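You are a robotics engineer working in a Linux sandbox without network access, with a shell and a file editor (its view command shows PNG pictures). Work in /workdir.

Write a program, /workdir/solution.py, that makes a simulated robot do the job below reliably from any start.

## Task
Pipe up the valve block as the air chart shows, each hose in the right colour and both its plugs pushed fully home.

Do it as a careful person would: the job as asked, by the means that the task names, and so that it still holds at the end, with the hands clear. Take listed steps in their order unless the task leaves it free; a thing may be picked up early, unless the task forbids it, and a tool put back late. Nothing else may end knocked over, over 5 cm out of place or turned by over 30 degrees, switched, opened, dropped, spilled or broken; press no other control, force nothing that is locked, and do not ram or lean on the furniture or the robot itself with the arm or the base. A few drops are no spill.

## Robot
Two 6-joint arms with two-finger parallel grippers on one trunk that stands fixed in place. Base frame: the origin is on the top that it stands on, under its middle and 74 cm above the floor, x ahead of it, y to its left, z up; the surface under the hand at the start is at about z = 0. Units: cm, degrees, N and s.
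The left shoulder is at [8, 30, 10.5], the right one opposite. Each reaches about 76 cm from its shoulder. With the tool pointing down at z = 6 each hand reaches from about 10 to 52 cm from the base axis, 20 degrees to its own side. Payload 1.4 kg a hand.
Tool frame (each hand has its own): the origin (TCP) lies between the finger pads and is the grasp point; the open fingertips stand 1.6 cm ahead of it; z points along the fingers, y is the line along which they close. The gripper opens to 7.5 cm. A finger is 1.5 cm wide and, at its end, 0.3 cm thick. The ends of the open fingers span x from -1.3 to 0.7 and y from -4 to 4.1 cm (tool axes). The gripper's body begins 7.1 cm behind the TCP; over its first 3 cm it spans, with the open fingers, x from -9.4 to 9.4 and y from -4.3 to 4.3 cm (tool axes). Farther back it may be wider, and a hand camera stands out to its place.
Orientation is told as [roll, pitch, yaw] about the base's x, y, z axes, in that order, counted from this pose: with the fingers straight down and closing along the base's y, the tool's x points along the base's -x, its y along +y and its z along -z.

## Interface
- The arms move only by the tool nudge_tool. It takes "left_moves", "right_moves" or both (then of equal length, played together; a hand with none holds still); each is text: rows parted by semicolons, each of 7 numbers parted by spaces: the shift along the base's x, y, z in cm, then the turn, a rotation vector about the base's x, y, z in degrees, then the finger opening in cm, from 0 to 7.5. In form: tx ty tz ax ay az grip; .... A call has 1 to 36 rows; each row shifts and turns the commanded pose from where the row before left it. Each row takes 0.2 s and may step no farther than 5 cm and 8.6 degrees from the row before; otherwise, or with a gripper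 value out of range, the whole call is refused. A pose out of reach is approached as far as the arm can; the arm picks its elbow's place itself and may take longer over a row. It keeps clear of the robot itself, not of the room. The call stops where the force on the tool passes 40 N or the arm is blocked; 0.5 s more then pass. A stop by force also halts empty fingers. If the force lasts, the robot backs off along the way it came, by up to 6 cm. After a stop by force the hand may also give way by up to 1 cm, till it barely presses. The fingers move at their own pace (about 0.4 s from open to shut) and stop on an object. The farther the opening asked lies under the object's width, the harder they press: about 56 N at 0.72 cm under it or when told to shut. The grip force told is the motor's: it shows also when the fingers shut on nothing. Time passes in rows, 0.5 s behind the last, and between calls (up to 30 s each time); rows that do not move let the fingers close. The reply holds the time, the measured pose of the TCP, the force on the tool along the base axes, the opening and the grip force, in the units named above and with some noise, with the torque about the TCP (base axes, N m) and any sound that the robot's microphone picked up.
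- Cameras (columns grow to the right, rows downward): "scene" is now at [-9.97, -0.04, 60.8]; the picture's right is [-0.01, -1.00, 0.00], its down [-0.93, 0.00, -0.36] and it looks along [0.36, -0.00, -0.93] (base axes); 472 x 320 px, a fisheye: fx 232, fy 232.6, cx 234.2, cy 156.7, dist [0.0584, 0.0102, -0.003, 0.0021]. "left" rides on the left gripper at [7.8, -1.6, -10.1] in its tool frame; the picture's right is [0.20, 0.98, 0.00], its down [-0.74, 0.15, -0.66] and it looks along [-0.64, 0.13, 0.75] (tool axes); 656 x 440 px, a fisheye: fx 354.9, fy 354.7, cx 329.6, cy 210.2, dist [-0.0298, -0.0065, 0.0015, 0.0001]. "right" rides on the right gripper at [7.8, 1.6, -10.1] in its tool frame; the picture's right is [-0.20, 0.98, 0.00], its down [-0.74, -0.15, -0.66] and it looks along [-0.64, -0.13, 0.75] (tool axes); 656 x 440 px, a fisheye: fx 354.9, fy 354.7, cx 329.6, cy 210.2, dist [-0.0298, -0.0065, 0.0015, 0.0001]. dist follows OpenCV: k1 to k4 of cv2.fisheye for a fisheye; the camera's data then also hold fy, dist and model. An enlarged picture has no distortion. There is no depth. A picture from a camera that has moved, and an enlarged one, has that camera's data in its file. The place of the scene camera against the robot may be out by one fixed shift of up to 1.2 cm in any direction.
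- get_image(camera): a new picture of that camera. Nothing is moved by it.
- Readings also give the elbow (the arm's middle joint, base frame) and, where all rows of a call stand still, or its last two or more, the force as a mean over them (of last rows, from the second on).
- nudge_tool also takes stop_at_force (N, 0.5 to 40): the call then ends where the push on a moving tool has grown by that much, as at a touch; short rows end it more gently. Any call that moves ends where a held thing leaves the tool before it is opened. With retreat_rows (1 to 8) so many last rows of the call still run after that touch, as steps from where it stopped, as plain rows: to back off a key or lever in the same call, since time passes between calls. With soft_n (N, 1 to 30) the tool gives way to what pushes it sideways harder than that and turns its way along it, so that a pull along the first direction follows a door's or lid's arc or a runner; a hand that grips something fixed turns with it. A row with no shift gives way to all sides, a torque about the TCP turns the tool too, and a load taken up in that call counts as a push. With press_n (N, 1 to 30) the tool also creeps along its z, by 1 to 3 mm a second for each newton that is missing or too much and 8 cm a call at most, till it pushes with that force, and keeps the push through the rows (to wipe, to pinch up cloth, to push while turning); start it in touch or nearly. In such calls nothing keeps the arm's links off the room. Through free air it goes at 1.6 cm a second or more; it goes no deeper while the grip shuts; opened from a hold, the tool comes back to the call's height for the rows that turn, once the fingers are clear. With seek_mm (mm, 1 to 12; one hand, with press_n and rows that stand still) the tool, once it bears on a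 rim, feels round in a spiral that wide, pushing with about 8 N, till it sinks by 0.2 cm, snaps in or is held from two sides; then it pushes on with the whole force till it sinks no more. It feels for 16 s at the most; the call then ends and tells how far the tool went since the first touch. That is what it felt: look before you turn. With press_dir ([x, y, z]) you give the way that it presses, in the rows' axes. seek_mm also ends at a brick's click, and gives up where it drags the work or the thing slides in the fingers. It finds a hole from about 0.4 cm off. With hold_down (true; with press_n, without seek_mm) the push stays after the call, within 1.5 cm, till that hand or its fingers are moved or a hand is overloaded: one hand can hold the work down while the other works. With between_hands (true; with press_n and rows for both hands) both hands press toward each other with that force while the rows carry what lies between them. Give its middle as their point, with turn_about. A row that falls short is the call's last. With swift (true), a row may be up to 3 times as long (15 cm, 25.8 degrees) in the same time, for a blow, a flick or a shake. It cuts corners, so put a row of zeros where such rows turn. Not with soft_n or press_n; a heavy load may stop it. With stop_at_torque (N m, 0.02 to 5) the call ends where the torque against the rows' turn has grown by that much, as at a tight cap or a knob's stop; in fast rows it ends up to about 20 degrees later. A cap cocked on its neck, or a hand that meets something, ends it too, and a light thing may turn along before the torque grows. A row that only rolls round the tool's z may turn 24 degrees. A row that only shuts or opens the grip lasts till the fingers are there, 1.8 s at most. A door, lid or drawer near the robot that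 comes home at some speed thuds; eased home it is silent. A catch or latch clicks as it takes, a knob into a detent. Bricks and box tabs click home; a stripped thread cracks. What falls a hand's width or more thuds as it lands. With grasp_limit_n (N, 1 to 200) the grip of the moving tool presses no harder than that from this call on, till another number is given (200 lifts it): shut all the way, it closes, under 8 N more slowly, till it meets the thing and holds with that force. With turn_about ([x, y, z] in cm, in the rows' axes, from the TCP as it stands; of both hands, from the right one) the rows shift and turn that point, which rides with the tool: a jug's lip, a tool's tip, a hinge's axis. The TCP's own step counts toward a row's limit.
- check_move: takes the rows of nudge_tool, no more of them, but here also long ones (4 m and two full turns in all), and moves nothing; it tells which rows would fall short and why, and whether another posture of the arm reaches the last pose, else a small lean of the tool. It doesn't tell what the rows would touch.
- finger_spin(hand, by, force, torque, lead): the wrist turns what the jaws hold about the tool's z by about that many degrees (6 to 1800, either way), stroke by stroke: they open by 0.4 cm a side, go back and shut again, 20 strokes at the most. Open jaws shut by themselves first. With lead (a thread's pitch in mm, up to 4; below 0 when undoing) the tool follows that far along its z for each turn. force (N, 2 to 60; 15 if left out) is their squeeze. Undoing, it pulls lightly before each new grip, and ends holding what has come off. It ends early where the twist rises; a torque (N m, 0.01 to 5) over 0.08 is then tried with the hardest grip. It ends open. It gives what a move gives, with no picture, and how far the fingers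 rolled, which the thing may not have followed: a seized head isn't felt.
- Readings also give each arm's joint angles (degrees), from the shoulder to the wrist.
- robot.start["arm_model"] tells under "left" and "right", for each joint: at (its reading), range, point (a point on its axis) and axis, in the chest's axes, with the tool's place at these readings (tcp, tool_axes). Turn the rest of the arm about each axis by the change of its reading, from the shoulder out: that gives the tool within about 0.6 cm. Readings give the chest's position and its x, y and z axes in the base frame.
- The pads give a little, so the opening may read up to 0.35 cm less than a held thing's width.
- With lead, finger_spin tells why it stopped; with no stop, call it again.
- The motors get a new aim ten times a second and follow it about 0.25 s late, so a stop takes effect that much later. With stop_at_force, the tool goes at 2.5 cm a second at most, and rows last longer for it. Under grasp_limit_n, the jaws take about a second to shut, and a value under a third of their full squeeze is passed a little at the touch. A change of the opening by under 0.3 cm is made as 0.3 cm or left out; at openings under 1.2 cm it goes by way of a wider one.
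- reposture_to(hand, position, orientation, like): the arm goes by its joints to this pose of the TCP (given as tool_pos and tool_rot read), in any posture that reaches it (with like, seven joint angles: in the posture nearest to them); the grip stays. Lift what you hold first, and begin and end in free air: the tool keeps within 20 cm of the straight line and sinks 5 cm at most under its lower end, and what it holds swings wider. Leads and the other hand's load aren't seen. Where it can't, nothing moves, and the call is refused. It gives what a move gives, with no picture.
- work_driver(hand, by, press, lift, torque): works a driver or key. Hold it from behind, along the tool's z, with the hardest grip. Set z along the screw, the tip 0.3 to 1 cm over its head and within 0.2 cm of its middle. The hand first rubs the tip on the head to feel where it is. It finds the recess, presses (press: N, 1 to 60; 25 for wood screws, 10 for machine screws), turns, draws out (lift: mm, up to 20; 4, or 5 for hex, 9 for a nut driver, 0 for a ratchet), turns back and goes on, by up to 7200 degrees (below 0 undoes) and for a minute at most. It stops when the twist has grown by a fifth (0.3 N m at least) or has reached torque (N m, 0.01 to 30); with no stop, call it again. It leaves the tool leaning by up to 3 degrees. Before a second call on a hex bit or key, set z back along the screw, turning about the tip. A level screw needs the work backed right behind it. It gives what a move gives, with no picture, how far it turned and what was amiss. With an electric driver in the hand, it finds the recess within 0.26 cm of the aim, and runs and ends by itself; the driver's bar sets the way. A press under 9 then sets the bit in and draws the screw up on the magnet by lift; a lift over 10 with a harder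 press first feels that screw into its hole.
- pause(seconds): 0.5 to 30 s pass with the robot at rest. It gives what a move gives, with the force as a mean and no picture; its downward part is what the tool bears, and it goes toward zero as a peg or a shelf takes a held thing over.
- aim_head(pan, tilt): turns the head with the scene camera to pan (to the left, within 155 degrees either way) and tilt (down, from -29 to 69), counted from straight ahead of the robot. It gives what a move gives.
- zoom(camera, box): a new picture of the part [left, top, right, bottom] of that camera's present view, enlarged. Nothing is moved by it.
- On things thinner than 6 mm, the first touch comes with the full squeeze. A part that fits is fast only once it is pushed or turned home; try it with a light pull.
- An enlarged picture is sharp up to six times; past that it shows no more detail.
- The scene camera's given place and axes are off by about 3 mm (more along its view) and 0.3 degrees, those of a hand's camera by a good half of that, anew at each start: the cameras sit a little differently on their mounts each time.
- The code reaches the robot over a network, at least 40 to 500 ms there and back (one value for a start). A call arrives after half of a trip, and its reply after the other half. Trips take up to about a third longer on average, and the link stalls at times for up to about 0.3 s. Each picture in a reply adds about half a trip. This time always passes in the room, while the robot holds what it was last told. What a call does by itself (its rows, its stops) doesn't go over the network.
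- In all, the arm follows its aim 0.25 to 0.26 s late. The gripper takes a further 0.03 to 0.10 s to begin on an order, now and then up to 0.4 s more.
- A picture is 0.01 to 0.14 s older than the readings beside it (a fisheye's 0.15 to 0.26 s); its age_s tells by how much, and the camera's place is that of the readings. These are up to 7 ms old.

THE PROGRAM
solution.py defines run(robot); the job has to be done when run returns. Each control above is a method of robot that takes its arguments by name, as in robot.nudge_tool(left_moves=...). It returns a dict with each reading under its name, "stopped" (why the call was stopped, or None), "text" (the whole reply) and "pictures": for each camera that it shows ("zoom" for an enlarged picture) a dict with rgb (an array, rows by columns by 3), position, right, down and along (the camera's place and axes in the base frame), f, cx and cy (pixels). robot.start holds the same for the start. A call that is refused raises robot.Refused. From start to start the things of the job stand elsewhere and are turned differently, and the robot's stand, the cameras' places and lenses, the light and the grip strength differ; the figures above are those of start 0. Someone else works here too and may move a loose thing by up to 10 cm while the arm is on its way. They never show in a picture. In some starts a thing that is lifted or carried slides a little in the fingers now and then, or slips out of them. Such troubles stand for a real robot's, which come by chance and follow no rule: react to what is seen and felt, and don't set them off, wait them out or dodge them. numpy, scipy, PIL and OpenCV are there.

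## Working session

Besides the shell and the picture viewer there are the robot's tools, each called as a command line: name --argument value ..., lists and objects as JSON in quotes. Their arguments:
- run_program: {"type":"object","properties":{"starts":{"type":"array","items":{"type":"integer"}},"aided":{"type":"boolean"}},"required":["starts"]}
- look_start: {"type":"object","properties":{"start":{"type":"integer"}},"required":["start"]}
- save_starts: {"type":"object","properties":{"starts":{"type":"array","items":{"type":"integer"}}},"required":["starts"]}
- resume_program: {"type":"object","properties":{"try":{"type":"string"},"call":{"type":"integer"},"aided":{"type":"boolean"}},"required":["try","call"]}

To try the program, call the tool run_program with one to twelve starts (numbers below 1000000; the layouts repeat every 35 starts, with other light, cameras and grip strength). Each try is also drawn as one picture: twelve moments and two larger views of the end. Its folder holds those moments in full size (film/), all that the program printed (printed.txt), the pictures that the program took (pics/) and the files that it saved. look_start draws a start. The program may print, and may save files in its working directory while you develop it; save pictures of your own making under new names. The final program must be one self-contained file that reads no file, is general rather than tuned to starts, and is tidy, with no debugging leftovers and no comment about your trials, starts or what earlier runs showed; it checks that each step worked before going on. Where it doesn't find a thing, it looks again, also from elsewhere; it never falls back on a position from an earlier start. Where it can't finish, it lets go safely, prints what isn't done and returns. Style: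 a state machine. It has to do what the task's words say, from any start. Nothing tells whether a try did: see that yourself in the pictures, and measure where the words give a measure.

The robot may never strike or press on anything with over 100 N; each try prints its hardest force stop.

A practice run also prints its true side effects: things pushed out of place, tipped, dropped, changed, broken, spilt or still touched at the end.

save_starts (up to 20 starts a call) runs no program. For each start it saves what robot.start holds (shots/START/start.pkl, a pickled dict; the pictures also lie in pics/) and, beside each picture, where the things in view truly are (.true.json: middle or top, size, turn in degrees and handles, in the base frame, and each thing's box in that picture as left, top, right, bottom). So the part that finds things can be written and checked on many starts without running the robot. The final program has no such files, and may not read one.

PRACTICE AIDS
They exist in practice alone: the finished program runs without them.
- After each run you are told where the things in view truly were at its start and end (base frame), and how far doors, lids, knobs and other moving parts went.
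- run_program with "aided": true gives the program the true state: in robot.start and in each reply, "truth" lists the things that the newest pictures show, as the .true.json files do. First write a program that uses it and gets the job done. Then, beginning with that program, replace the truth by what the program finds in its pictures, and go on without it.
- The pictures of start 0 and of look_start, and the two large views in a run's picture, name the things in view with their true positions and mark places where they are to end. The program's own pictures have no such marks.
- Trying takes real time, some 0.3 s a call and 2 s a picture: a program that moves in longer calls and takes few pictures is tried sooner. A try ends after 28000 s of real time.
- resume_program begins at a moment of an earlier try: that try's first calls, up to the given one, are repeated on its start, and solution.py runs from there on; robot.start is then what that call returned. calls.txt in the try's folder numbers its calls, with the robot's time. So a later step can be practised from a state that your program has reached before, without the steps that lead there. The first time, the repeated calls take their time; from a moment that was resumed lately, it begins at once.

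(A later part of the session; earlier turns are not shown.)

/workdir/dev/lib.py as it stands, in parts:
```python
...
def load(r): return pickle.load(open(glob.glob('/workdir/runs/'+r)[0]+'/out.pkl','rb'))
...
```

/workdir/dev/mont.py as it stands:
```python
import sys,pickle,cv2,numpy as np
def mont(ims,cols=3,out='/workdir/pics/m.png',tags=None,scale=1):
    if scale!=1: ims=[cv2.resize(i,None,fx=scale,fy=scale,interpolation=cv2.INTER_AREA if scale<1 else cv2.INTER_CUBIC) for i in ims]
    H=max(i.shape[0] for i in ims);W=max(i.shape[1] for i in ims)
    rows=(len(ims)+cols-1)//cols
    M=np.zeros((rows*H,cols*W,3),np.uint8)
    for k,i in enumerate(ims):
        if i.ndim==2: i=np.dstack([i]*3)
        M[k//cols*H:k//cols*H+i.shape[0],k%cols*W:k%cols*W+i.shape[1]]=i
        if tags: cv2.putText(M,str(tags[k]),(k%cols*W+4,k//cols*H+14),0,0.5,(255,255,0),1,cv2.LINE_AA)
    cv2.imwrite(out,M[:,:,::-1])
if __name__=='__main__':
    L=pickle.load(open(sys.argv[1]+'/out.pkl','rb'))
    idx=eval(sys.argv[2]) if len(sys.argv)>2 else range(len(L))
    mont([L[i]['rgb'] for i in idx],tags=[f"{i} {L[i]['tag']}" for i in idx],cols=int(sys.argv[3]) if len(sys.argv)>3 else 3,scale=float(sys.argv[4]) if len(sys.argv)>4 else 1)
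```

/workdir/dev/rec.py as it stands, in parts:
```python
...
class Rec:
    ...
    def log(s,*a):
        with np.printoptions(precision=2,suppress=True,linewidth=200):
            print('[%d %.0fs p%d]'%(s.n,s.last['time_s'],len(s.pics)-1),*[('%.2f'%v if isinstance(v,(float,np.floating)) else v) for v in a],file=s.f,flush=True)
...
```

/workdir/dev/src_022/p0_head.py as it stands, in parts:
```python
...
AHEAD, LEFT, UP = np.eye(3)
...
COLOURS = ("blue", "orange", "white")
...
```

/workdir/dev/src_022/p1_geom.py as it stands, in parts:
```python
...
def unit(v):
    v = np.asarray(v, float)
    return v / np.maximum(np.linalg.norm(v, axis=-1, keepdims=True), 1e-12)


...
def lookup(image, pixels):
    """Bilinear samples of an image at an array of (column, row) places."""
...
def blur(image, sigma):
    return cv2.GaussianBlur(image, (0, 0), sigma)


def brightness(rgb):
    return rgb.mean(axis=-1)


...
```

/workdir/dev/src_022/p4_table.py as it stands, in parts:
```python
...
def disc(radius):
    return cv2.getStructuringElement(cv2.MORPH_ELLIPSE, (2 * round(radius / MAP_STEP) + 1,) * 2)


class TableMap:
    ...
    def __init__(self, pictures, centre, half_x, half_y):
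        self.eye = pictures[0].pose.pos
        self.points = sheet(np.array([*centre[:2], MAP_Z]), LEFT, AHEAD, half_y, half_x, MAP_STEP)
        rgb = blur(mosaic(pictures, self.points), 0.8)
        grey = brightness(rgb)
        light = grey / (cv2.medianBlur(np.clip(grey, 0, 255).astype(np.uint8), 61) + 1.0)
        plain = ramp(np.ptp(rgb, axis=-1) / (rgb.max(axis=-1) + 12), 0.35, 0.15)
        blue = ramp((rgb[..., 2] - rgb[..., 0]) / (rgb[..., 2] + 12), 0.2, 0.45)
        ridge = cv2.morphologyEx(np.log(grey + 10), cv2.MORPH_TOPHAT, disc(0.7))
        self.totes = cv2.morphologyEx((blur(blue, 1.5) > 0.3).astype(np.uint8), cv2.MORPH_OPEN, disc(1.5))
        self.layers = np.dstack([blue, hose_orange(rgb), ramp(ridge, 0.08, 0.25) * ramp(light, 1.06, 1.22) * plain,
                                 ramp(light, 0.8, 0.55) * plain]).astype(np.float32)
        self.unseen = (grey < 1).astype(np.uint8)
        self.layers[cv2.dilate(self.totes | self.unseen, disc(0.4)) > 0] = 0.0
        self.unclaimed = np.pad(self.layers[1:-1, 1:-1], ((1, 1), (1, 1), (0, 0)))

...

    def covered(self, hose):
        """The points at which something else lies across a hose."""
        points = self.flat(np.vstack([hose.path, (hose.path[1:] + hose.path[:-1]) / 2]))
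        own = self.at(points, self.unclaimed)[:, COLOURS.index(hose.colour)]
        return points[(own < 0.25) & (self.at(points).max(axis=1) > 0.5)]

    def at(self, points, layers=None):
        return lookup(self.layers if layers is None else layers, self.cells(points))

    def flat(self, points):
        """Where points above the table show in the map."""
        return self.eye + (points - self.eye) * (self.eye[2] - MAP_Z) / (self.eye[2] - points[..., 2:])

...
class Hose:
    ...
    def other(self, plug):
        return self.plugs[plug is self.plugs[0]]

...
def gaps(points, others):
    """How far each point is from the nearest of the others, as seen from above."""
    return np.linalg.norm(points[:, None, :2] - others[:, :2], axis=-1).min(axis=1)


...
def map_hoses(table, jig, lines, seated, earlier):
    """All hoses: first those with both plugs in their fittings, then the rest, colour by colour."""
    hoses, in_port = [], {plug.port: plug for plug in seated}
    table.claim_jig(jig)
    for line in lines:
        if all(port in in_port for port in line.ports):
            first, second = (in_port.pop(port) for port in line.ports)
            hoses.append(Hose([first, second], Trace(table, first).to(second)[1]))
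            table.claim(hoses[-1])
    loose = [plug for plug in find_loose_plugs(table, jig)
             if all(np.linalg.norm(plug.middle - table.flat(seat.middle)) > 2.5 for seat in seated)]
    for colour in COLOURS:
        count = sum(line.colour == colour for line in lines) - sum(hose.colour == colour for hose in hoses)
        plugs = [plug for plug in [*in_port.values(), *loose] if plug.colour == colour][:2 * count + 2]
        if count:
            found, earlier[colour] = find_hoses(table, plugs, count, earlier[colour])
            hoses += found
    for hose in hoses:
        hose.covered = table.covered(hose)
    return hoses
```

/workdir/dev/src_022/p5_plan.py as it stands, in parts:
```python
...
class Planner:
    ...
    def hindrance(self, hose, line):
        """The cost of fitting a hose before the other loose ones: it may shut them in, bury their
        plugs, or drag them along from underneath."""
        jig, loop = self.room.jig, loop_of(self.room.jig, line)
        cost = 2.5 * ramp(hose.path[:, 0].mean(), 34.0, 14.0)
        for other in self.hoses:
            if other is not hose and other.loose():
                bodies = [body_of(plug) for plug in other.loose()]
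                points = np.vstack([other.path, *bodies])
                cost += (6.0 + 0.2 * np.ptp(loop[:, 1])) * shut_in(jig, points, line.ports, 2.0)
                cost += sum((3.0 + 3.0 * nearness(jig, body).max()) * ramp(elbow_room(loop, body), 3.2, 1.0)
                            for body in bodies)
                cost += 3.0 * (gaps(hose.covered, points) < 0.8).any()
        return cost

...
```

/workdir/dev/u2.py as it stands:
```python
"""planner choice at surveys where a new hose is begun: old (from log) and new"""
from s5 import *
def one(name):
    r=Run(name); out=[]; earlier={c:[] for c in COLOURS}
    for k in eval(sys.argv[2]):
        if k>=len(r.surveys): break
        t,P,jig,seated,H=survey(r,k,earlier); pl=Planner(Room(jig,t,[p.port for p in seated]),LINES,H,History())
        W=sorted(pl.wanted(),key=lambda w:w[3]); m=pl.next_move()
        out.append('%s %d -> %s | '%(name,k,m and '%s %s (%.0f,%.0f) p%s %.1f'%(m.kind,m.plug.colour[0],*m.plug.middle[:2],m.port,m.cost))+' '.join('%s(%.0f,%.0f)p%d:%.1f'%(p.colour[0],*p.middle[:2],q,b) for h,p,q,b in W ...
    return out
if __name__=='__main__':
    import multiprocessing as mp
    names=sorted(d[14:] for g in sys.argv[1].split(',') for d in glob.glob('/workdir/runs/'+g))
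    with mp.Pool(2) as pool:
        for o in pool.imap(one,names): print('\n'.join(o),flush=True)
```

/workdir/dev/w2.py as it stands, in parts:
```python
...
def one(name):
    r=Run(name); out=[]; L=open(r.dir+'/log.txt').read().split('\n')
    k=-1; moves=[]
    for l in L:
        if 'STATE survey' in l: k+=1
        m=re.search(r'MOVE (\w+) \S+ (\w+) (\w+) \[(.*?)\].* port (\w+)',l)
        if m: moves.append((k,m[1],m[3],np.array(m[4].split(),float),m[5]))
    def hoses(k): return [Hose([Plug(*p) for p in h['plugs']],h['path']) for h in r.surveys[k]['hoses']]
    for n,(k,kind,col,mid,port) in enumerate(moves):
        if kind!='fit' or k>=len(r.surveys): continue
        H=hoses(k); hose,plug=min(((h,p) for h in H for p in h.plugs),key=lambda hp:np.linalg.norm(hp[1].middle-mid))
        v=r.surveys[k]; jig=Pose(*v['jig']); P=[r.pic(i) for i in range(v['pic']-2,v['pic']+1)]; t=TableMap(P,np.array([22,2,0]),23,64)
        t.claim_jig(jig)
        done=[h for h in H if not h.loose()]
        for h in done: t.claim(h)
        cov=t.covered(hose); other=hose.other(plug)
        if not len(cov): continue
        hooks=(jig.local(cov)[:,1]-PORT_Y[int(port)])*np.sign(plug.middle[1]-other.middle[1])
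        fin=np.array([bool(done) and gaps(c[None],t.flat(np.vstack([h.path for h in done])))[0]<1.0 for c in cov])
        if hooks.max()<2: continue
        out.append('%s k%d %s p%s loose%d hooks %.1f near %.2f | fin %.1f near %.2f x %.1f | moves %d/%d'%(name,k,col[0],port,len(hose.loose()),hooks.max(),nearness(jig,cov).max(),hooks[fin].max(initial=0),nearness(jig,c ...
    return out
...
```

View /workdir/pics/m.png

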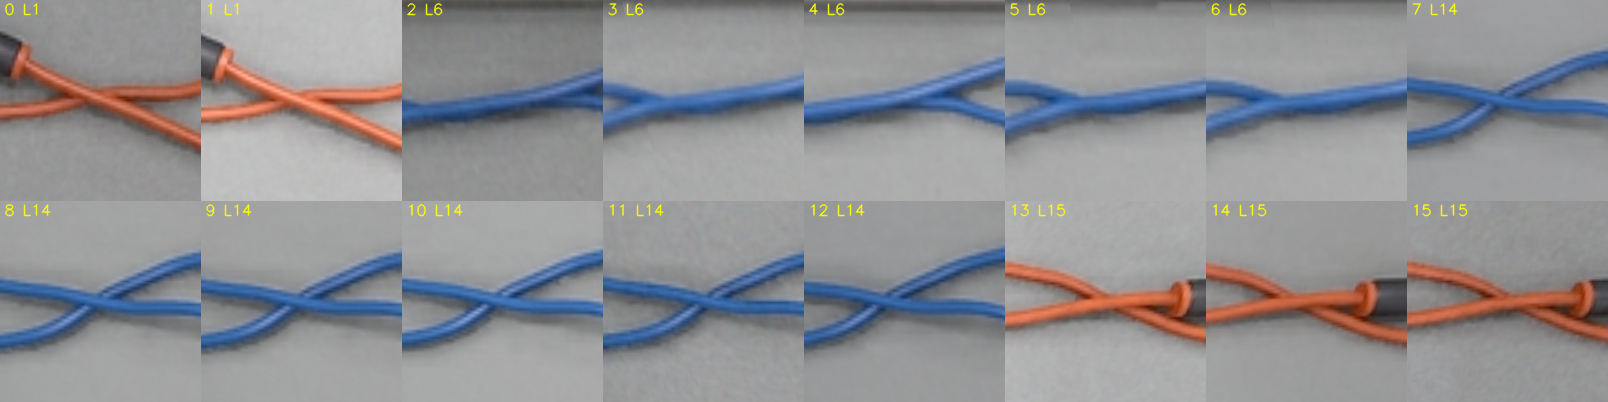

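```bash
cd /workdir/dev; cat > w5.py <<'EOF'
from lib import *
R=pickle.load(open('cross.pkl','rb'))
for k,o in enumerate(R):
    L=np.log(brightness(blur(o['patch'],0.8))+10); c=o['c']
    cells=lambda p:(p-c)[...,1::-1]/0.1+40
    res=[]
    for p in (o['a'],o['b']):
        i=np.linalg.norm(p[:,:2]-c[:2],axis=1).argmin(); seg=p[max(i-3,0):i+4]
        pts=np.linspace(seg[:-1],seg[1:],6,endpoint=False,axis=1).reshape(-1,3)
        d=seg[-1]-seg[0]; n=unit(np.cross(UP,d))
        v=np.array([lookup(L,cells(pts+s*n)) for s in (-0.1,0,0.1)])
        m=v.mean(axis=0); v0=v[1]
        res.append('slope %+.2f dip %.3f dip0 %.3f rough %.3f min %.2f'%(d[0]/d[1],np.median(m)-m.min(),np.median(v0)-v0.min(),np.abs(np.diff(m)).sum(),m.min()))
    print(k,o['name'],' | '.join(sorted(res,key=lambda s:float(s.split()[1]))))
EOF
python w5.py
```

```text
0 016_start1 slope -0.13 dip 0.202 dip0 0.248 rough 1.544 min 4.28 | slope +0.43 dip 0.045 dip0 0.065 rough 0.257 min 4.62
1 021_start141 slope -0.11 dip 0.216 dip0 0.299 rough 1.434 min 4.54 | slope +0.46 dip 0.093 dip0 0.128 rough 0.293 min 4.82
2 016_start6 slope -0.15 dip 0.042 dip0 0.052 rough 0.256 min 4.55 | slope -0.04 dip 0.331 dip0 0.354 rough 0.462 min 4.26
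3 017_start41 slope -0.15 dip 0.090 dip0 0.110 rough 0.276 min 4.56 | slope -0.00 dip 0.254 dip0 0.263 rough 0.428 min 4.46
4 018_start76 slope -0.22 dip 0.052 dip0 0.042 rough 0.231 min 4.68 | slope +0.04 dip 0.183 dip0 0.202 rough 0.605 min 4.42
5 019_start76 slope -0.19 dip 0.069 dip0 0.061 rough 0.229 min 4.63 | slope -0.03 dip 0.113 dip0 0.142 rough 0.237 min 4.59
6 021_start76 slope -0.20 dip 0.092 dip0 0.105 rough 0.217 min 4.59 | slope +0.02 dip 0.152 dip0 0.186 rough 0.319 min 4.54
7 017_start14 slope -0.52 dip 0.214 dip0 0.230 rough 0.848 min 4.39 | slope +0.14 dip 0.049 dip0 0.051 rough 0.237 min 4.52
8 018_start49 slope -0.50 dip 0.114 dip0 0.142 rough 0.739 min 4.48 | slope +0.13 dip 0.116 dip0 0.150 rough 0.267 min 4.47
9 019_start49 slope -0.48 dip 0.097 dip0 0.089 rough 0.656 min 4.48 | slope +0.13 dip 0.119 dip0 0.154 rough 0.273 min 4.47
10 019_start84 slope -0.54 dip 0.242 dip0 0.274 rough 1.014 min 4.42 | slope +0.14 dip 0.114 dip0 0.131 rough 0.283 min 4.52
11 021_start154 slope -0.52 dip 0.132 dip0 0.122 rough 0.622 min 4.46 | slope +0.14 dip 0.079 dip0 0.095 rough 0.290 min 4.48
12 022_start189 slope -0.54 dip 0.229 dip0 0.260 rough 1.426 min 4.19 | slope +0.13 dip 0.035 dip0 0.024 rough 0.281 min 4.50
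13 017_start15 slope -0.11 dip 0.107 dip0 0.095 rough 0.287 min 4.73 | slope +0.38 dip 0.143 dip0 0.217 rough 1.132 min 4.39
14 020_start120 slope -0.11 dip 0.056 dip0 0.058 rough 0.233 min 4.63 | slope +0.38 dip 0.180 dip0 0.252 rough 0.718 min 4.39
15 021_start155 slope -0.12 dip 0.090 dip0 0.083 rough 0.308 min 4.60 | slope +0.38 dip 0.120 dip0 0.139 rough 0.933 min 4.37
```

```bash
cd /workdir/dev; python u2.py '022_start189,021_start154,021_start141,021_start76,021_start155,020_start120' "[0,2,4,5]" > /tmp/before.txt; python - <<'EOF'
p='src/p4_table.py'; s=open(p).read()
old=s[s.index("    def covered(self, hose):"):s.index("    def at(self, points, layers=None):")]
new='''    def covered(self, hose, hoses):
        """The points at which something else lies across a hose.
        Where two of one colour cross, the lower one is the less evenly lit."""
        path = self.flat(hose.path)
        points = np.vstack([path, (path[1:] + path[:-1]) / 2])
        own = self.at(points, self.unclaimed)[:, COLOURS.index(hose.colour)]
        found = [points[(own < 0.25) & (self.at(points).max(axis=1) > 0.5)]]
        for twin in (self.flat(other.path) for other in hoses if other is not hose and other.colour == hose.colour):
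            gap = gaps(path, twin)
            crossing = path[[gap.argmin()]]
            if gap.min() < 0.45 and self.mottling(path, crossing) > self.mottling(twin, crossing):
                found.append(crossing)
        return np.vstack(found)

    def mottling(self, path, point):
        middle = gaps(path, point).argmin()
        near = path[max(middle - 3, 0):middle + 4]
        return np.abs(np.diff(self.at(np.linspace(near[:-1], near[1:], 7), self.shade), axis=0)).sum()

'''
s=s.replace(old,new)
s=s.replace("""        ridge = cv2.morphologyEx(np.log(grey + 10), cv2.MORPH_TOPHAT, disc(0.7))
""","""        self.shade = np.log(grey + 10)
        ridge = cv2.morphologyEx(self.shade, cv2.MORPH_TOPHAT, disc(0.7))
""")
s=s.replace("hose.covered = table.covered(hose)","hose.covered = table.covered(hose, hoses)")
open(p,'w').write(s)
EOF
sed -i 's/cov=t.covered(hose)/cov=t.covered(hose,H)/' w2.py
python u2.py '022_start189,021_start154,021_start141,021_start76,021_start155,020_start120' "[0,2,4,5]" > /tmp/after.txt; diff /tmp/before.txt /tmp/after.txt | cut -c1-250
```

```text
1,10c1,10
< 020_start120 0 -> fit b (32,39) p1 1.2 | b(32,39)p1:4.4 b(35,0)p2:4.4 b(32,39)p0:5.8 b(35,0)p3:5.8 o(26,-2)p6:10.5 o(17,-39)p7:10.5 o(18,7)p6:12.5 o(20,-32)p7:12.5
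< 020_start120 2 -> fit b (13,-5) p3 0.0 | b(24,32)p0:7.7 b(13,-5)p3:7.7 w(28,-20)p9:9.1 w(28,30)p4:10.4 o(26,-2)p6:10.5 o(17,-39)p7:10.5 o(26,-2)p5:11.5 o(17,-39)p8:11.5
< 020_start120 4 -> fit w (28,30) p4 1.0 | w(28,-20)p9:9.1 o(26,-2)p6:10.6 o(17,-39)p7:10.6 w(28,30)p4:11.3 o(26,-2)p5:11.6 o(17,-39)p8:11.6 o(18,6)p6:12.5 o(20,-32)p7:12.5
< 020_start120 5 -> shift w (29,-19) pNone 2.0 | w(29,-19)p9:-40.0 o(26,-2)p6:12.1 o(17,-39)p7:12.1 o(26,-2)p5:13.1 o(17,-39)p8:13.1 o(17,6)p6:14.0 o(20,-32)p7:14.0 o(17,6)p5:18.4
< 021_start141 0 -> fit b (31,5) p3 0.0 | b(19,41)p1:1.1 b(31,5)p2:1.1 b(19,41)p0:1.1 b(31,5)p3:1.1 o(26,-6)p6:8.2 o(14,-42)p7:8.2 o(22,3)p6:8.5 o(28,-35)p7:8.5
< 021_start141 2 -> fit b (27,31) p0 0.2 | b(27,31)p0:-40.0 o(26,-6)p6:8.2 o(14,-42)p7:8.2 o(22,3)p6:8.5 o(28,-35)p7:8.5 o(26,-6)p5:9.3 o(14,-42)p8:9.3 o(22,3)p5:9.6
< 021_start141 4 -> shift b (16,35) pNone 4.2 | b(16,35)p1:-40.0 o(26,-6)p6:8.2 o(14,-42)p7:8.2 o(22,3)p6:8.5 o(28,-35)p7:8.7 o(26,-6)p5:9.3 o(14,-42)p8:9.3 o(22,3)p5:9.6
< 021_start141 5 -> fit b (21,36) p1 0.2 | b(21,36)p1:-40.0 o(26,-6)p6:8.3 o(14,-42)p7:8.3 o(22,3)p6:8.5 o(28,-35)p7:8.7 o(26,-6)p5:9.3 o(14,-42)p8:9.3 o(22,3)p5:9.6
< 021_start154 0 -> fit o (29,3) p6 0.1 | o(29,3)p6:2.8 o(29,-35)p7:2.8 o(29,3)p5:4.5 o(29,-35)p8:4.5 b(15,47)p1:4.9 b(27,12)p2:4.9 b(24,41)p1:7.1 b(15,4)p2:7.1
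< 021_start154 2 -> fit b (15,47) p1 0.3 | b(15,47)p1:4.9 b(27,12)p2:4.9 b(24,41)p1:7.1 b(15,4)p2:7.1 o(16,11)p5:7.2 o(24,-26)p8:7.2 b(15,47)p0:7.6 b(27,12)p3:7.6
---
> 020_start120 0 -> fit b (32,39) p1 1.2 | b(32,39)p1:4.4 b(35,0)p2:4.4 b(32,39)p0:5.8 b(35,0)p3:5.8 o(18,7)p6:12.5 o(20,-32)p7:12.5 o(26,-2)p6:13.5 o(17,-39)p7:13.5
> 020_start120 2 -> fit b (13,-5) p3 0.0 | b(24,32)p0:7.7 b(13,-5)p3:7.7 w(28,-20)p9:9.1 w(28,30)p4:10.4 o(18,7)p6:12.5 o(20,-32)p7:12.5 o(26,-2)p6:13.5 o(17,-39)p7:13.5
> 020_start120 4 -> fit w (28,30) p4 1.0 | w(28,-20)p9:9.1 w(28,30)p4:11.3 o(18,6)p6:12.5 o(20,-32)p7:12.5 o(26,-2)p6:13.6 o(17,-39)p7:13.6 o(26,-2)p5:14.6 o(17,-39)p8:14.6
> 020_start120 5 -> shift w (29,-19) pNone 2.0 | w(29,-19)p9:-40.0 o(17,6)p6:14.0 o(20,-32)p7:14.0 o(26,-2)p6:15.1 o(17,-39)p7:15.1 o(26,-2)p5:16.1 o(17,-39)p8:16.1 o(17,6)p5:18.4
> 021_start141 0 -> fit b (31,5) p3 0.0 | b(19,41)p1:1.1 b(31,5)p2:1.1 b(19,41)p0:1.1 b(31,5)p3:1.1 o(26,-6)p6:8.2 o(14,-42)p7:8.2 o(26,-6)p5:9.3 o(14,-42)p8:9.3
> 021_start141 2 -> fit b (27,31) p0 0.2 | b(27,31)p0:-40.0 o(26,-6)p6:8.2 o(14,-42)p7:8.2 o(26,-6)p5:9.3 o(14,-42)p8:9.3 o(22,3)p6:11.5 o(28,-35)p7:11.5 o(22,3)p5:12.6
> 021_start141 4 -> shift b (16,35) pNone 4.2 | b(16,35)p1:-40.0 o(26,-6)p6:8.2 o(14,-42)p7:8.2 o(26,-6)p5:9.3 o(14,-42)p8:9.3 o(22,3)p6:11.5 o(28,-35)p7:11.7 o(22,3)p5:12.6
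> 021_start141 5 -> fit b (21,36) p1 0.2 | b(21,36)p1:-40.0 o(26,-6)p6:8.3 o(14,-42)p7:8.3 o(26,-6)p5:9.3 o(14,-42)p8:9.3 o(22,3)p6:11.5 o(28,-35)p7:11.7 o(22,3)p5:12.6
> 021_start154 0 -> fit o (29,3) p6 0.1 | o(29,3)p6:2.8 o(29,-35)p7:2.8 o(29,3)p5:4.5 o(29,-35)p8:4.5 b(24,41)p1:7.1 b(15,4)p2:7.1 b(15,47)p1:7.9 b(27,12)p2:7.9
> 021_start154 2 -> fit b (24,41) p1 0.2 | b(24,41)p1:7.1 b(15,4)p2:7.1 o(16,11)p5:7.2 o(24,-26)p8:7.2 b(15,47)p1:7.9 b(27,12)p2:7.9 b(15,47)p0:10.6 b(27,12)p3:10.6
13,22c13,22
< 021_start155 0 -> fit b (31,39) p1 1.2 | b(31,39)p1:4.4 b(34,0)p2:4.4 b(31,39)p0:5.9 b(34,0)p3:5.9 o(26,-2)p6:10.5 o(17,-39)p7:10.5 o(18,6)p6:12.5 o(20,-32)p7:12.5
< 021_start155 2 -> fit b (13,-5) p3 0.0 | b(24,32)p0:7.7 b(13,-5)p3:7.7 w(28,-20)p9:9.2 w(28,30)p4:10.4 o(26,-2)p6:10.5 o(17,-39)p7:10.5 o(26,-2)p5:11.5 o(17,-39)p8:11.5
< 021_start155 4 -> fit w (28,30) p4 1.0 | w(28,-20)p9:9.2 o(26,-2)p6:10.5 o(17,-39)p7:10.5 w(28,30)p4:11.3 o(26,-2)p5:11.5 o(17,-39)p8:11.5 o(18,6)p6:12.5 o(20,-32)p7:12.5
< 021_start155 5 -> shift w (30,-20) pNone 2.3 | w(30,-20)p9:-40.0 o(26,-2)p6:13.1 o(17,-39)p7:13.1 o(26,-2)p5:14.6 o(17,-39)p8:14.6 o(17,6)p6:14.9 o(20,-32)p7:14.9 o(17,6)p5:19.3
< 021_start76 0 -> fit o (28,-44) p7 0.2 | o(33,-5)p5:0.4 o(28,-44)p8:0.4 o(33,-5)p6:0.4 o(28,-44)p7:0.4 b(35,42)p0:10.6 b(32,3)p3:10.6 b(29,48)p1:14.8 b(36,10)p2:14.8
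< 021_start76 2 -> fit o (28,8) p6 0.1 | o(28,8)p6:-40.0 w(20,19)p4:19.0 w(17,-30)p9:19.0 b(35,42)p0:21.0 b(32,3)p3:21.0 b(29,48)p1:23.7 b(36,10)p2:23.7 b(35,42)p1:26.6
< 021_start76 4 -> fit o (21,-32) p8 2.9 | o(21,-32)p8:-40.0 b(35,42)p0:10.2 b(32,3)p3:10.2 b(29,48)p1:13.0 b(36,10)p2:13.0 b(35,42)p1:15.9 b(32,3)p2:15.9 b(29,48)p0:16.1
< 021_start76 5 -> fit w (20,19) p4 0.0 | w(20,19)p4:6.4 w(17,-30)p9:6.4 b(35,42)p0:10.2 b(32,3)p3:10.2 b(29,48)p1:13.0 b(36,10)p2:13.0 b(35,42)p1:15.9 b(32,3)p2:15.9
< 022_start189 0 -> fit o (29,4) p6 0.1 | o(29,4)p6:2.8 o(30,-35)p7:2.8 o(29,4)p5:4.4 o(30,-35)p8:4.4 b(14,48)p1:4.9 b(27,12)p2:4.9 b(23,42)p1:7.2 b(15,4)p2:7.2
< 022_start189 2 -> fit b (27,12) p2 1.1 | b(14,48)p1:4.9 b(27,12)p2:4.9 o(16,11)p5:7.2 o(24,-26)p8:7.2 b(23,42)p1:7.2 b(15,4)p2:7.2 b(14,48)p0:7.6 b(27,12)p3:7.6
---
> 021_start155 0 -> fit b (31,39) p1 1.2 | b(31,39)p1:4.4 b(34,0)p2:4.4 b(31,39)p0:5.9 b(34,0)p3:5.9 o(18,6)p6:12.5 o(20,-32)p7:12.5 o(26,-2)p6:13.5 o(17,-39)p7:13.5
> 021_start155 2 -> fit b (13,-5) p3 0.0 | b(24,32)p0:7.7 b(13,-5)p3:7.7 w(28,-20)p9:9.2 w(28,30)p4:10.4 o(18,6)p6:12.5 o(20,-32)p7:12.5 o(26,-2)p6:13.5 o(17,-39)p7:13.5
> 021_start155 4 -> fit w (28,30) p4 1.0 | w(28,-20)p9:9.2 w(28,30)p4:11.3 o(18,6)p6:12.5 o(20,-32)p7:12.5 o(26,-2)p6:13.5 o(17,-39)p7:13.5 o(26,-2)p5:14.5 o(17,-39)p8:14.5
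> 021_start155 5 -> shift w (30,-20) pNone 2.3 | w(30,-20)p9:-40.0 o(17,6)p6:14.9 o(20,-32)p7:14.9 o(26,-2)p6:16.1 o(17,-39)p7:16.1 o(26,-2)p5:17.6 o(17,-39)p8:17.6 o(17,6)p5:19.3
> 021_start76 0 -> fit o (28,-44) p7 0.2 | o(33,-5)p5:0.4 o(28,-44)p8:0.4 o(33,-5)p6:0.4 o(28,-44)p7:0.4 b(35,42)p0:13.6 b(32,3)p3:13.6 b(29,48)p1:14.8 b(36,10)p2:14.8
> 021_start76 2 -> fit o (28,8) p6 0.1 | o(28,8)p6:-40.0 w(20,19)p4:19.0 w(17,-30)p9:19.0 b(29,48)p1:23.7 b(36,10)p2:23.7 b(35,42)p0:24.0 b(32,3)p3:24.0 b(29,48)p0:26.8
> 021_start76 4 -> fit o (21,-32) p8 2.9 | o(21,-32)p8:-40.0 b(35,42)p0:10.2 b(32,3)p3:10.2 b(35,42)p1:15.9 b(32,3)p2:15.9 b(36,10)p2:16.0 b(29,48)p1:18.5 w(20,19)p4:19.0
> 021_start76 5 -> fit w (20,19) p4 0.0 | w(20,19)p4:6.4 w(17,-30)p9:6.4 b(29,48)p1:13.0 b(36,10)p2:13.0 b(35,42)p0:13.2 b(32,3)p3:13.2 b(29,48)p0:16.1 b(36,10)p3:16.1
> 022_start189 0 -> fit o (29,4) p6 0.1 | o(29,4)p6:2.8 o(30,-35)p7:2.8 o(29,4)p5:4.4 o(30,-35)p8:4.4 b(23,42)p1:7.2 b(15,4)p2:7.2 b(14,48)p1:7.9 b(27,12)p2:7.9
> 022_start189 2 -> fit b (15,4) p2 0.1 | o(16,11)p5:7.2 o(24,-26)p8:7.2 b(23,42)p1:7.2 b(15,4)p2:7.2 b(14,48)p1:7.9 b(27,12)p2:7.9 b(14,48)p0:10.6 b(27,12)p3:10.6
```

```bash
cd /workdir/dev; python - <<'EOF'
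p='src/p4_table.py'; s=open(p).read()
s=s.replace("self.mottling(path, crossing) > self.mottling(twin, crossing)","self.mottling(path, crossing) > 1.5 * self.mottling(twin, crossing)")
open(p,'w').write(s)
p='src/p5_plan.py'; s=open(p).read()
s=s.replace("cost += 3.0 * (gaps(hose.covered, points) < 0.8).any()","cost += 4.0 * (gaps(hose.covered, points) < 0.8).any()")
open(p,'w').write(s)
EOF
python u2.py '022_*,021_start154,021_start141,021_start76,021_start155' "[0,2,4]" | cut -c1-170; bash build.sh dev
```

```text
021_start141 0 -> fit b (31,5) p3 0.0 | b(19,41)p1:1.1 b(31,5)p2:1.1 b(19,41)p0:1.1 b(31,5)p3:1.1 o(26,-6)p6:9.2 o(14,-42)p7:9.2 o(26,-6)p5:10.3 o(14,-42)p8:10.3
021_start141 2 -> fit b (27,31) p0 0.2 | b(27,31)p0:-40.0 o(26,-6)p6:9.2 o(14,-42)p7:9.2 o(26,-6)p5:10.3 o(14,-42)p8:10.3 o(22,3)p6:12.5 o(28,-35)p7:12.5 o(22,3)p5:13.6
021_start141 4 -> shift b (16,35) pNone 4.2 | b(16,35)p1:-40.0 o(26,-6)p6:9.2 o(14,-42)p7:9.2 o(26,-6)p5:10.3 o(14,-42)p8:10.3 o(22,3)p6:12.5 o(28,-35)p7:12.7 o(22,3)p5:1
021_start154 0 -> fit o (29,3) p6 0.1 | o(29,3)p6:2.8 o(29,-35)p7:2.8 o(29,3)p5:4.5 o(29,-35)p8:4.5 b(24,41)p1:7.1 b(15,4)p2:7.1 b(15,47)p1:8.9 b(27,12)p2:8.9
021_start154 2 -> fit b (24,41) p1 0.2 | b(24,41)p1:7.1 b(15,4)p2:7.1 o(16,11)p5:8.2 o(24,-26)p8:8.2 b(15,47)p1:8.9 b(27,12)p2:8.9 b(15,47)p0:11.6 b(27,12)p3:11.6
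021_start154 4 -> fit w (28,39) p4 0.0 | w(21,-10)p9:6.9 w(28,39)p4:7.5 b(24,41)p0:7.7 b(15,3)p3:7.7 o(17,10)p5:8.2 o(24,-26)p8:8.2
021_start155 0 -> fit b (31,39) p1 1.2 | b(31,39)p1:4.4 b(34,0)p2:4.4 b(31,39)p0:5.9 b(34,0)p3:5.9 o(18,6)p6:12.5 o(20,-32)p7:12.5 b(24,32)p1:14.2 b(13,-5)p2:14.2
021_start155 2 -> fit b (13,-5) p3 0.0 | b(24,32)p0:7.7 b(13,-5)p3:7.7 w(28,-20)p9:9.2 w(28,30)p4:10.4 o(18,6)p6:12.5 o(20,-32)p7:12.5 o(26,-2)p6:14.5 o(17,-39)p7:14.5
021_start155 4 -> fit w (28,30) p4 1.0 | w(28,-20)p9:9.2 w(28,30)p4:11.3 o(18,6)p6:12.5 o(20,-32)p7:12.5 o(26,-2)p6:14.5 o(17,-39)p7:14.5 o(26,-2)p5:15.5 o(17,-39)p8:15.5
021_start76 0 -> fit o (28,-44) p7 0.2 | o(33,-5)p5:0.4 o(28,-44)p8:0.4 o(33,-5)p6:0.4 o(28,-44)p7:0.4 b(35,42)p0:10.6 b(32,3)p3:10.6 b(29,48)p1:14.8 b(36,10)p2:14.8
021_start76 2 -> fit o (28,8) p6 0.1 | o(28,8)p6:-40.0 w(20,19)p4:19.0 w(17,-30)p9:19.0 b(29,48)p1:23.7 b(36,10)p2:23.7 b(35,42)p0:25.0 b(32,3)p3:25.0 b(29,48)p0:26.8
021_start76 4 -> fit o (21,-32) p8 2.9 | o(21,-32)p8:-40.0 b(35,42)p0:10.2 b(32,3)p3:10.2 b(29,48)p1:13.0 b(36,10)p2:13.0 b(35,42)p1:15.9 b(32,3)p2:15.9 b(29,48)p0:16.1
022_start175 0 -> fit o (32,-26) p7 2.1 | o(24,11)p6:0.9 o(32,-26)p7:0.9 o(24,11)p5:2.2 o(32,-26)p8:2.2 b(31,48)p1:7.9 b(30,10)p2:7.9 o(16,11)p6:11.1 o(24,-27)p7:11.1
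022_start175 2 -> fit b (30,10) p2 0.1 | b(31,48)p1:4.3 b(30,10)p2:4.3 w(28,29)p4:5.8 w(16,-18)p9:5.8 o(15,11)p5:5.9 o(24,-27)p8:5.9 b(31,48)p0:10.9 b(30,10)p3:10.9
022_start175 4 -> fit o (15,11) p5 0.0 | w(16,-18)p9:5.8 o(15,11)p5:5.9 o(24,-27)p8:5.9 w(28,29)p4:6.2 b(24,42)p0:12.5 b(11,6)p3:12.5
022_start180 0 -> fit o (18,-1) p6 0.1 | o(18,-1)p6:3.2 o(31,-36)p7:3.2 o(18,-1)p5:3.7 o(31,-36)p8:3.7 b(33,45)p0:7.8 b(31,6)p3:7.8 b(33,45)p1:10.0 b(31,6)p2:10.0
022_start180 2 -> fit w (28,18) p4 0.0 | w(28,18)p4:1.2 w(21,-31)p9:1.2 b(33,45)p0:7.8 b(31,6)p3:7.8 o(13,6)p5:9.3 o(14,-33)p8:9.3 b(33,45)p1:10.0 b(31,6)p2:10.0
022_start180 4 -> fit b (31,6) p2 1.0 | b(33,45)p1:0.3 b(31,6)p2:0.3 b(33,45)p0:1.5 b(31,6)p3:1.5 o(13,6)p5:6.5 o(14,-33)p8:6.5 b(24,31)p1:15.5 b(9,-4)p2:15.5
022_start182 0 -> fit b (29,10) p2 0.6 | b(34,48)p1:0.3 b(29,10)p2:0.3 o(33,6)p6:3.1 o(33,-33)p7:3.1 o(33,6)p5:4.4 o(33,-33)p8:4.4 b(34,48)p0:6.6 b(29,10)p3:6.6
022_start182 2 -> fit o (33,6) p6 2.0 | o(33,6)p6:3.1 o(33,-33)p7:3.1 o(33,6)p5:4.4 o(33,-33)p8:4.4 b(18,45)p0:8.4 b(17,7)p3:8.4 o(22,10)p6:9.2 o(27,-28)p7:9.4
022_start182 4 -> fit o (22,10) p5 0.0 | o(22,10)p5:1.2 o(27,-28)p8:1.2 b(18,45)p0:2.1 b(17,7)p3:2.1 w(21,28)p4:17.7 w(12,-20)p9:17.7
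022_start184 0 -> fit b (33,42) p1 2.1 | b(33,42)p1:9.1 b(35,4)p2:12.1 b(26,51)p1:14.7 b(17,13)p2:14.7 o(31,-1)p6:20.1 o(35,-39)p7:20.1 o(34,9)p6:27.0 o(27,-29)p7:27.0
022_start184 2 -> shift b (30,2) pNone 1.7 | b(30,2)p2:-40.0 o(31,-1)p6:21.7 o(35,-39)p7:21.7 o(31,-1)p5:34.4 o(35,-39)p8:34.4 o(27,-29)p7:36.6 o(33,9)p6:38.7 o(27,-29)p8
022_start184 4 -> fit o (35,-39) p7 2.1 | o(31,-1)p6:20.5 o(35,-39)p7:20.5 o(31,-1)p5:21.0 o(35,-39)p8:21.0 b(26,51)p0:24.9 b(17,13)p3:24.9 o(33,9)p5:27.2 o(33,9)p6:27.4
022_start185 0 -> fit b (33,20) p2 2.0 | b(31,58)p1:4.8 b(33,20)p2:4.8 b(31,58)p0:5.1 b(33,20)p3:5.1 o(32,2)p6:9.2 o(29,-36)p7:9.2 o(32,2)p5:10.4 o(29,-36)p8:10.4
022_start185 2 -> fit b (18,54) p0 0.2 | b(24,16)p3:1.7 b(18,54)p0:2.9 o(32,2)p6:9.2 o(29,-36)p7:9.2 o(32,2)p5:10.4 o(29,-36)p8:10.4 o(28,5)p6:14.2 o(24,-33)p7:14.2
022_start185 4 -> fit o (32,2) p6 1.0 | o(32,2)p6:9.2 o(29,-36)p7:9.2 o(32,2)p5:10.4 o(29,-36)p8:10.4 o(28,5)p6:14.2 o(24,-33)p7:14.2 o(28,5)p5:14.2 o(24,-33)p8:14.2
022_start187 0 -> fit o (30,-4) p6 1.0 | b(36,43)p1:7.5 b(33,5)p2:7.5 o(30,-4)p6:7.8 o(34,-42)p7:7.8 b(36,43)p0:8.4 b(33,5)p3:8.4 o(30,-4)p5:8.5 o(34,-42)p8:8.5
022_start187 2 -> fit o (20,-45) p8 0.2 | o(26,-7)p5:1.4 o(20,-45)p8:5.1 b(36,43)p1:7.5 b(33,5)p2:7.5 b(36,43)p0:8.4 b(33,5)p3:8.4 w(15,21)p4:11.5 w(20,-28)p9:11.5
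022_start187 4 -> fit w (15,21) p4 0.0 | w(15,21)p4:2.1 w(20,-28)p9:2.1 b(36,43)p1:7.5 b(33,5)p2:7.5 b(36,43)p0:8.4 b(33,5)p3:8.4 b(24,46)p1:15.1 b(26,8)p2:15.1
022_start188 0 -> fit o (33,-35) p7 2.1 | o(34,4)p6:0.2 o(33,-35)p7:0.2 o(34,4)p5:0.5 o(33,-35)p8:0.5 b(20,31)p1:4.5 b(19,-7)p2:4.5 b(16,37)p1:5.0 b(15,-2)p2:5.0
022_start188 2 -> fit w (23,23) p4 0.0 | w(23,23)p4:1.4 w(22,-26)p9:1.4 b(20,31)p1:2.3 b(19,-7)p2:2.3 b(16,37)p1:2.8 b(15,-2)p2:2.8 o(14,5)p5:3.0 o(13,-33)p8:3.0
022_start188 4 -> fit b (16,-7) p3 0.8 | b(20,31)p1:1.9 b(16,-7)p2:1.9 b(20,31)p0:1.9 b(16,-7)p3:1.9 b(16,37)p1:2.3 b(15,-2)p2:2.3 b(16,37)p0:2.3 b(15,-2)p3:2.3
022_start189 0 -> fit o (29,4) p6 0.1 | o(29,4)p6:2.8 o(30,-35)p7:2.8 o(29,4)p5:4.4 o(30,-35)p8:4.4 b(23,42)p1:7.2 b(15,4)p2:7.2 b(14,48)p1:8.9 b(27,12)p2:8.9
022_start189 2 -> fit b (15,4) p2 0.1 | b(23,42)p1:7.2 b(15,4)p2:7.2 o(16,11)p5:8.2 o(24,-26)p8:8.2 b(14,48)p1:8.9 b(27,12)p2:8.9 b(14,48)p0:11.6 b(27,12)p3:11.6
022_start189 4 -> fit b (14,5) p3 0.0 | w(21,-10)p9:7.4 b(24,42)p0:7.6 b(14,5)p3:7.6 w(27,40)p4:7.8 o(16,11)p5:8.2 o(24,-26)p8:8.2
022_start191 0 -> fit o (31,-4) p5 1.0 | o(31,-4)p5:3.1 o(31,-42)p8:3.1 o(31,-4)p6:3.2 o(31,-42)p7:3.2 b(32,43)p1:7.2 b(34,5)p2:7.2 b(32,43)p0:8.0 b(34,5)p3:8.0
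022_start191 2 -> fit o (15,2) p6 0.1 | w(17,31)p4:4.6 w(21,-19)p9:4.6 o(15,2)p6:5.2 o(18,-36)p7:5.2 b(32,43)p1:7.2 b(34,5)p2:7.2 b(32,43)p0:8.0 b(34,5)p3:8.0
022_start191 4 -> fit o (24,-34) p7 0.2 | o(24,-34)p7:-40.0 b(32,43)p1:7.2 b(34,5)p2:7.2 b(32,43)p0:8.0 b(34,5)p3:8.0 b(16,45)p1:15.7 b(25,7)p2:15.7 w(17,31)p4:17.3
022_start192 0 -> fit o (23,-42) p7 0.2 | o(32,-4)p5:0.8 o(23,-42)p8:0.8 o(32,-4)p6:0.8 o(23,-42)p7:0.8 b(29,44)p1:5.1 b(34,6)p2:5.1 b(29,44)p0:5.7 b(34,6)p3:5.7
022_start192 2 -> fit o (27,9) p6 0.1 | o(27,9)p6:-40.0 b(29,44)p1:13.9 b(34,6)p2:13.9 b(29,44)p0:15.8 b(34,6)p3:15.8 w(22,14)p4:18.8 w(13,-34)p9:18.8 b(26,42)p1:26.9
022_start192 4 -> fit o (21,-32) p8 3.1 | o(21,-32)p8:-40.0 b(29,44)p1:5.1 b(34,6)p2:5.1 b(29,44)p0:5.7 b(34,6)p3:5.7 w(22,14)p4:14.8 w(13,-34)p9:14.8 b(26,42)p1:18.2
022_start193 0 -> fit b (30,6) p3 0.6 | o(31,-8)p5:0.2 o(34,-47)p8:0.2 o(31,-8)p6:0.2 o(34,-47)p7:0.2 b(33,45)p1:0.3 b(30,6)p2:0.3 b(33,45)p0:0.3 b(30,6)p3:0.3
022_start193 2 -> fit o (31,-8) p5 1.0 | o(31,-8)p5:0.2 o(34,-47)p8:0.2 o(31,-8)p6:0.2 o(34,-47)p7:0.2 b(18,32)p1:2.1 b(17,-6)p2:2.1 o(13,4)p5:14.2 o(14,-35)p8:14.2
022_start193 4 -> fit o (13,4) p6 0.1 | w(19,23)p4:2.0 w(17,-27)p9:2.0 b(18,32)p1:2.1 b(17,-6)p2:2.1 o(13,4)p6:2.5 o(14,-35)p7:2.5
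022_start194 0 -> fit b (23,3) p2 0.1 | b(35,40)p1:1.6 b(23,3)p2:1.6 b(35,40)p0:2.1 b(23,3)p3:2.1 b(22,33)p1:8.3 b(15,-5)p2:8.3 o(28,-6)p6:11.2 o(13,-41)p7:11.2
022_start194 2 -> fit b (15,-5) p3 0.0 | b(22,33)p0:3.4 b(15,-5)p3:3.4 o(28,-6)p6:11.2 o(13,-41)p7:11.2 o(30,-2)p6:13.7 o(22,-39)p7:14.7 o(30,-2)p5:15.8 o(22,-39)p8:16.3
022_start194 4 -> fit b (28,29) p0 0.2 | b(28,29)p0:-40.0 o(28,-6)p6:11.2 o(13,-41)p7:11.2 o(30,-2)p6:13.7 o(22,-39)p7:14.7 o(30,-2)p5:15.8 o(22,-39)p8:16.3 o(28,-6)p5:18
2038 solution.py
```

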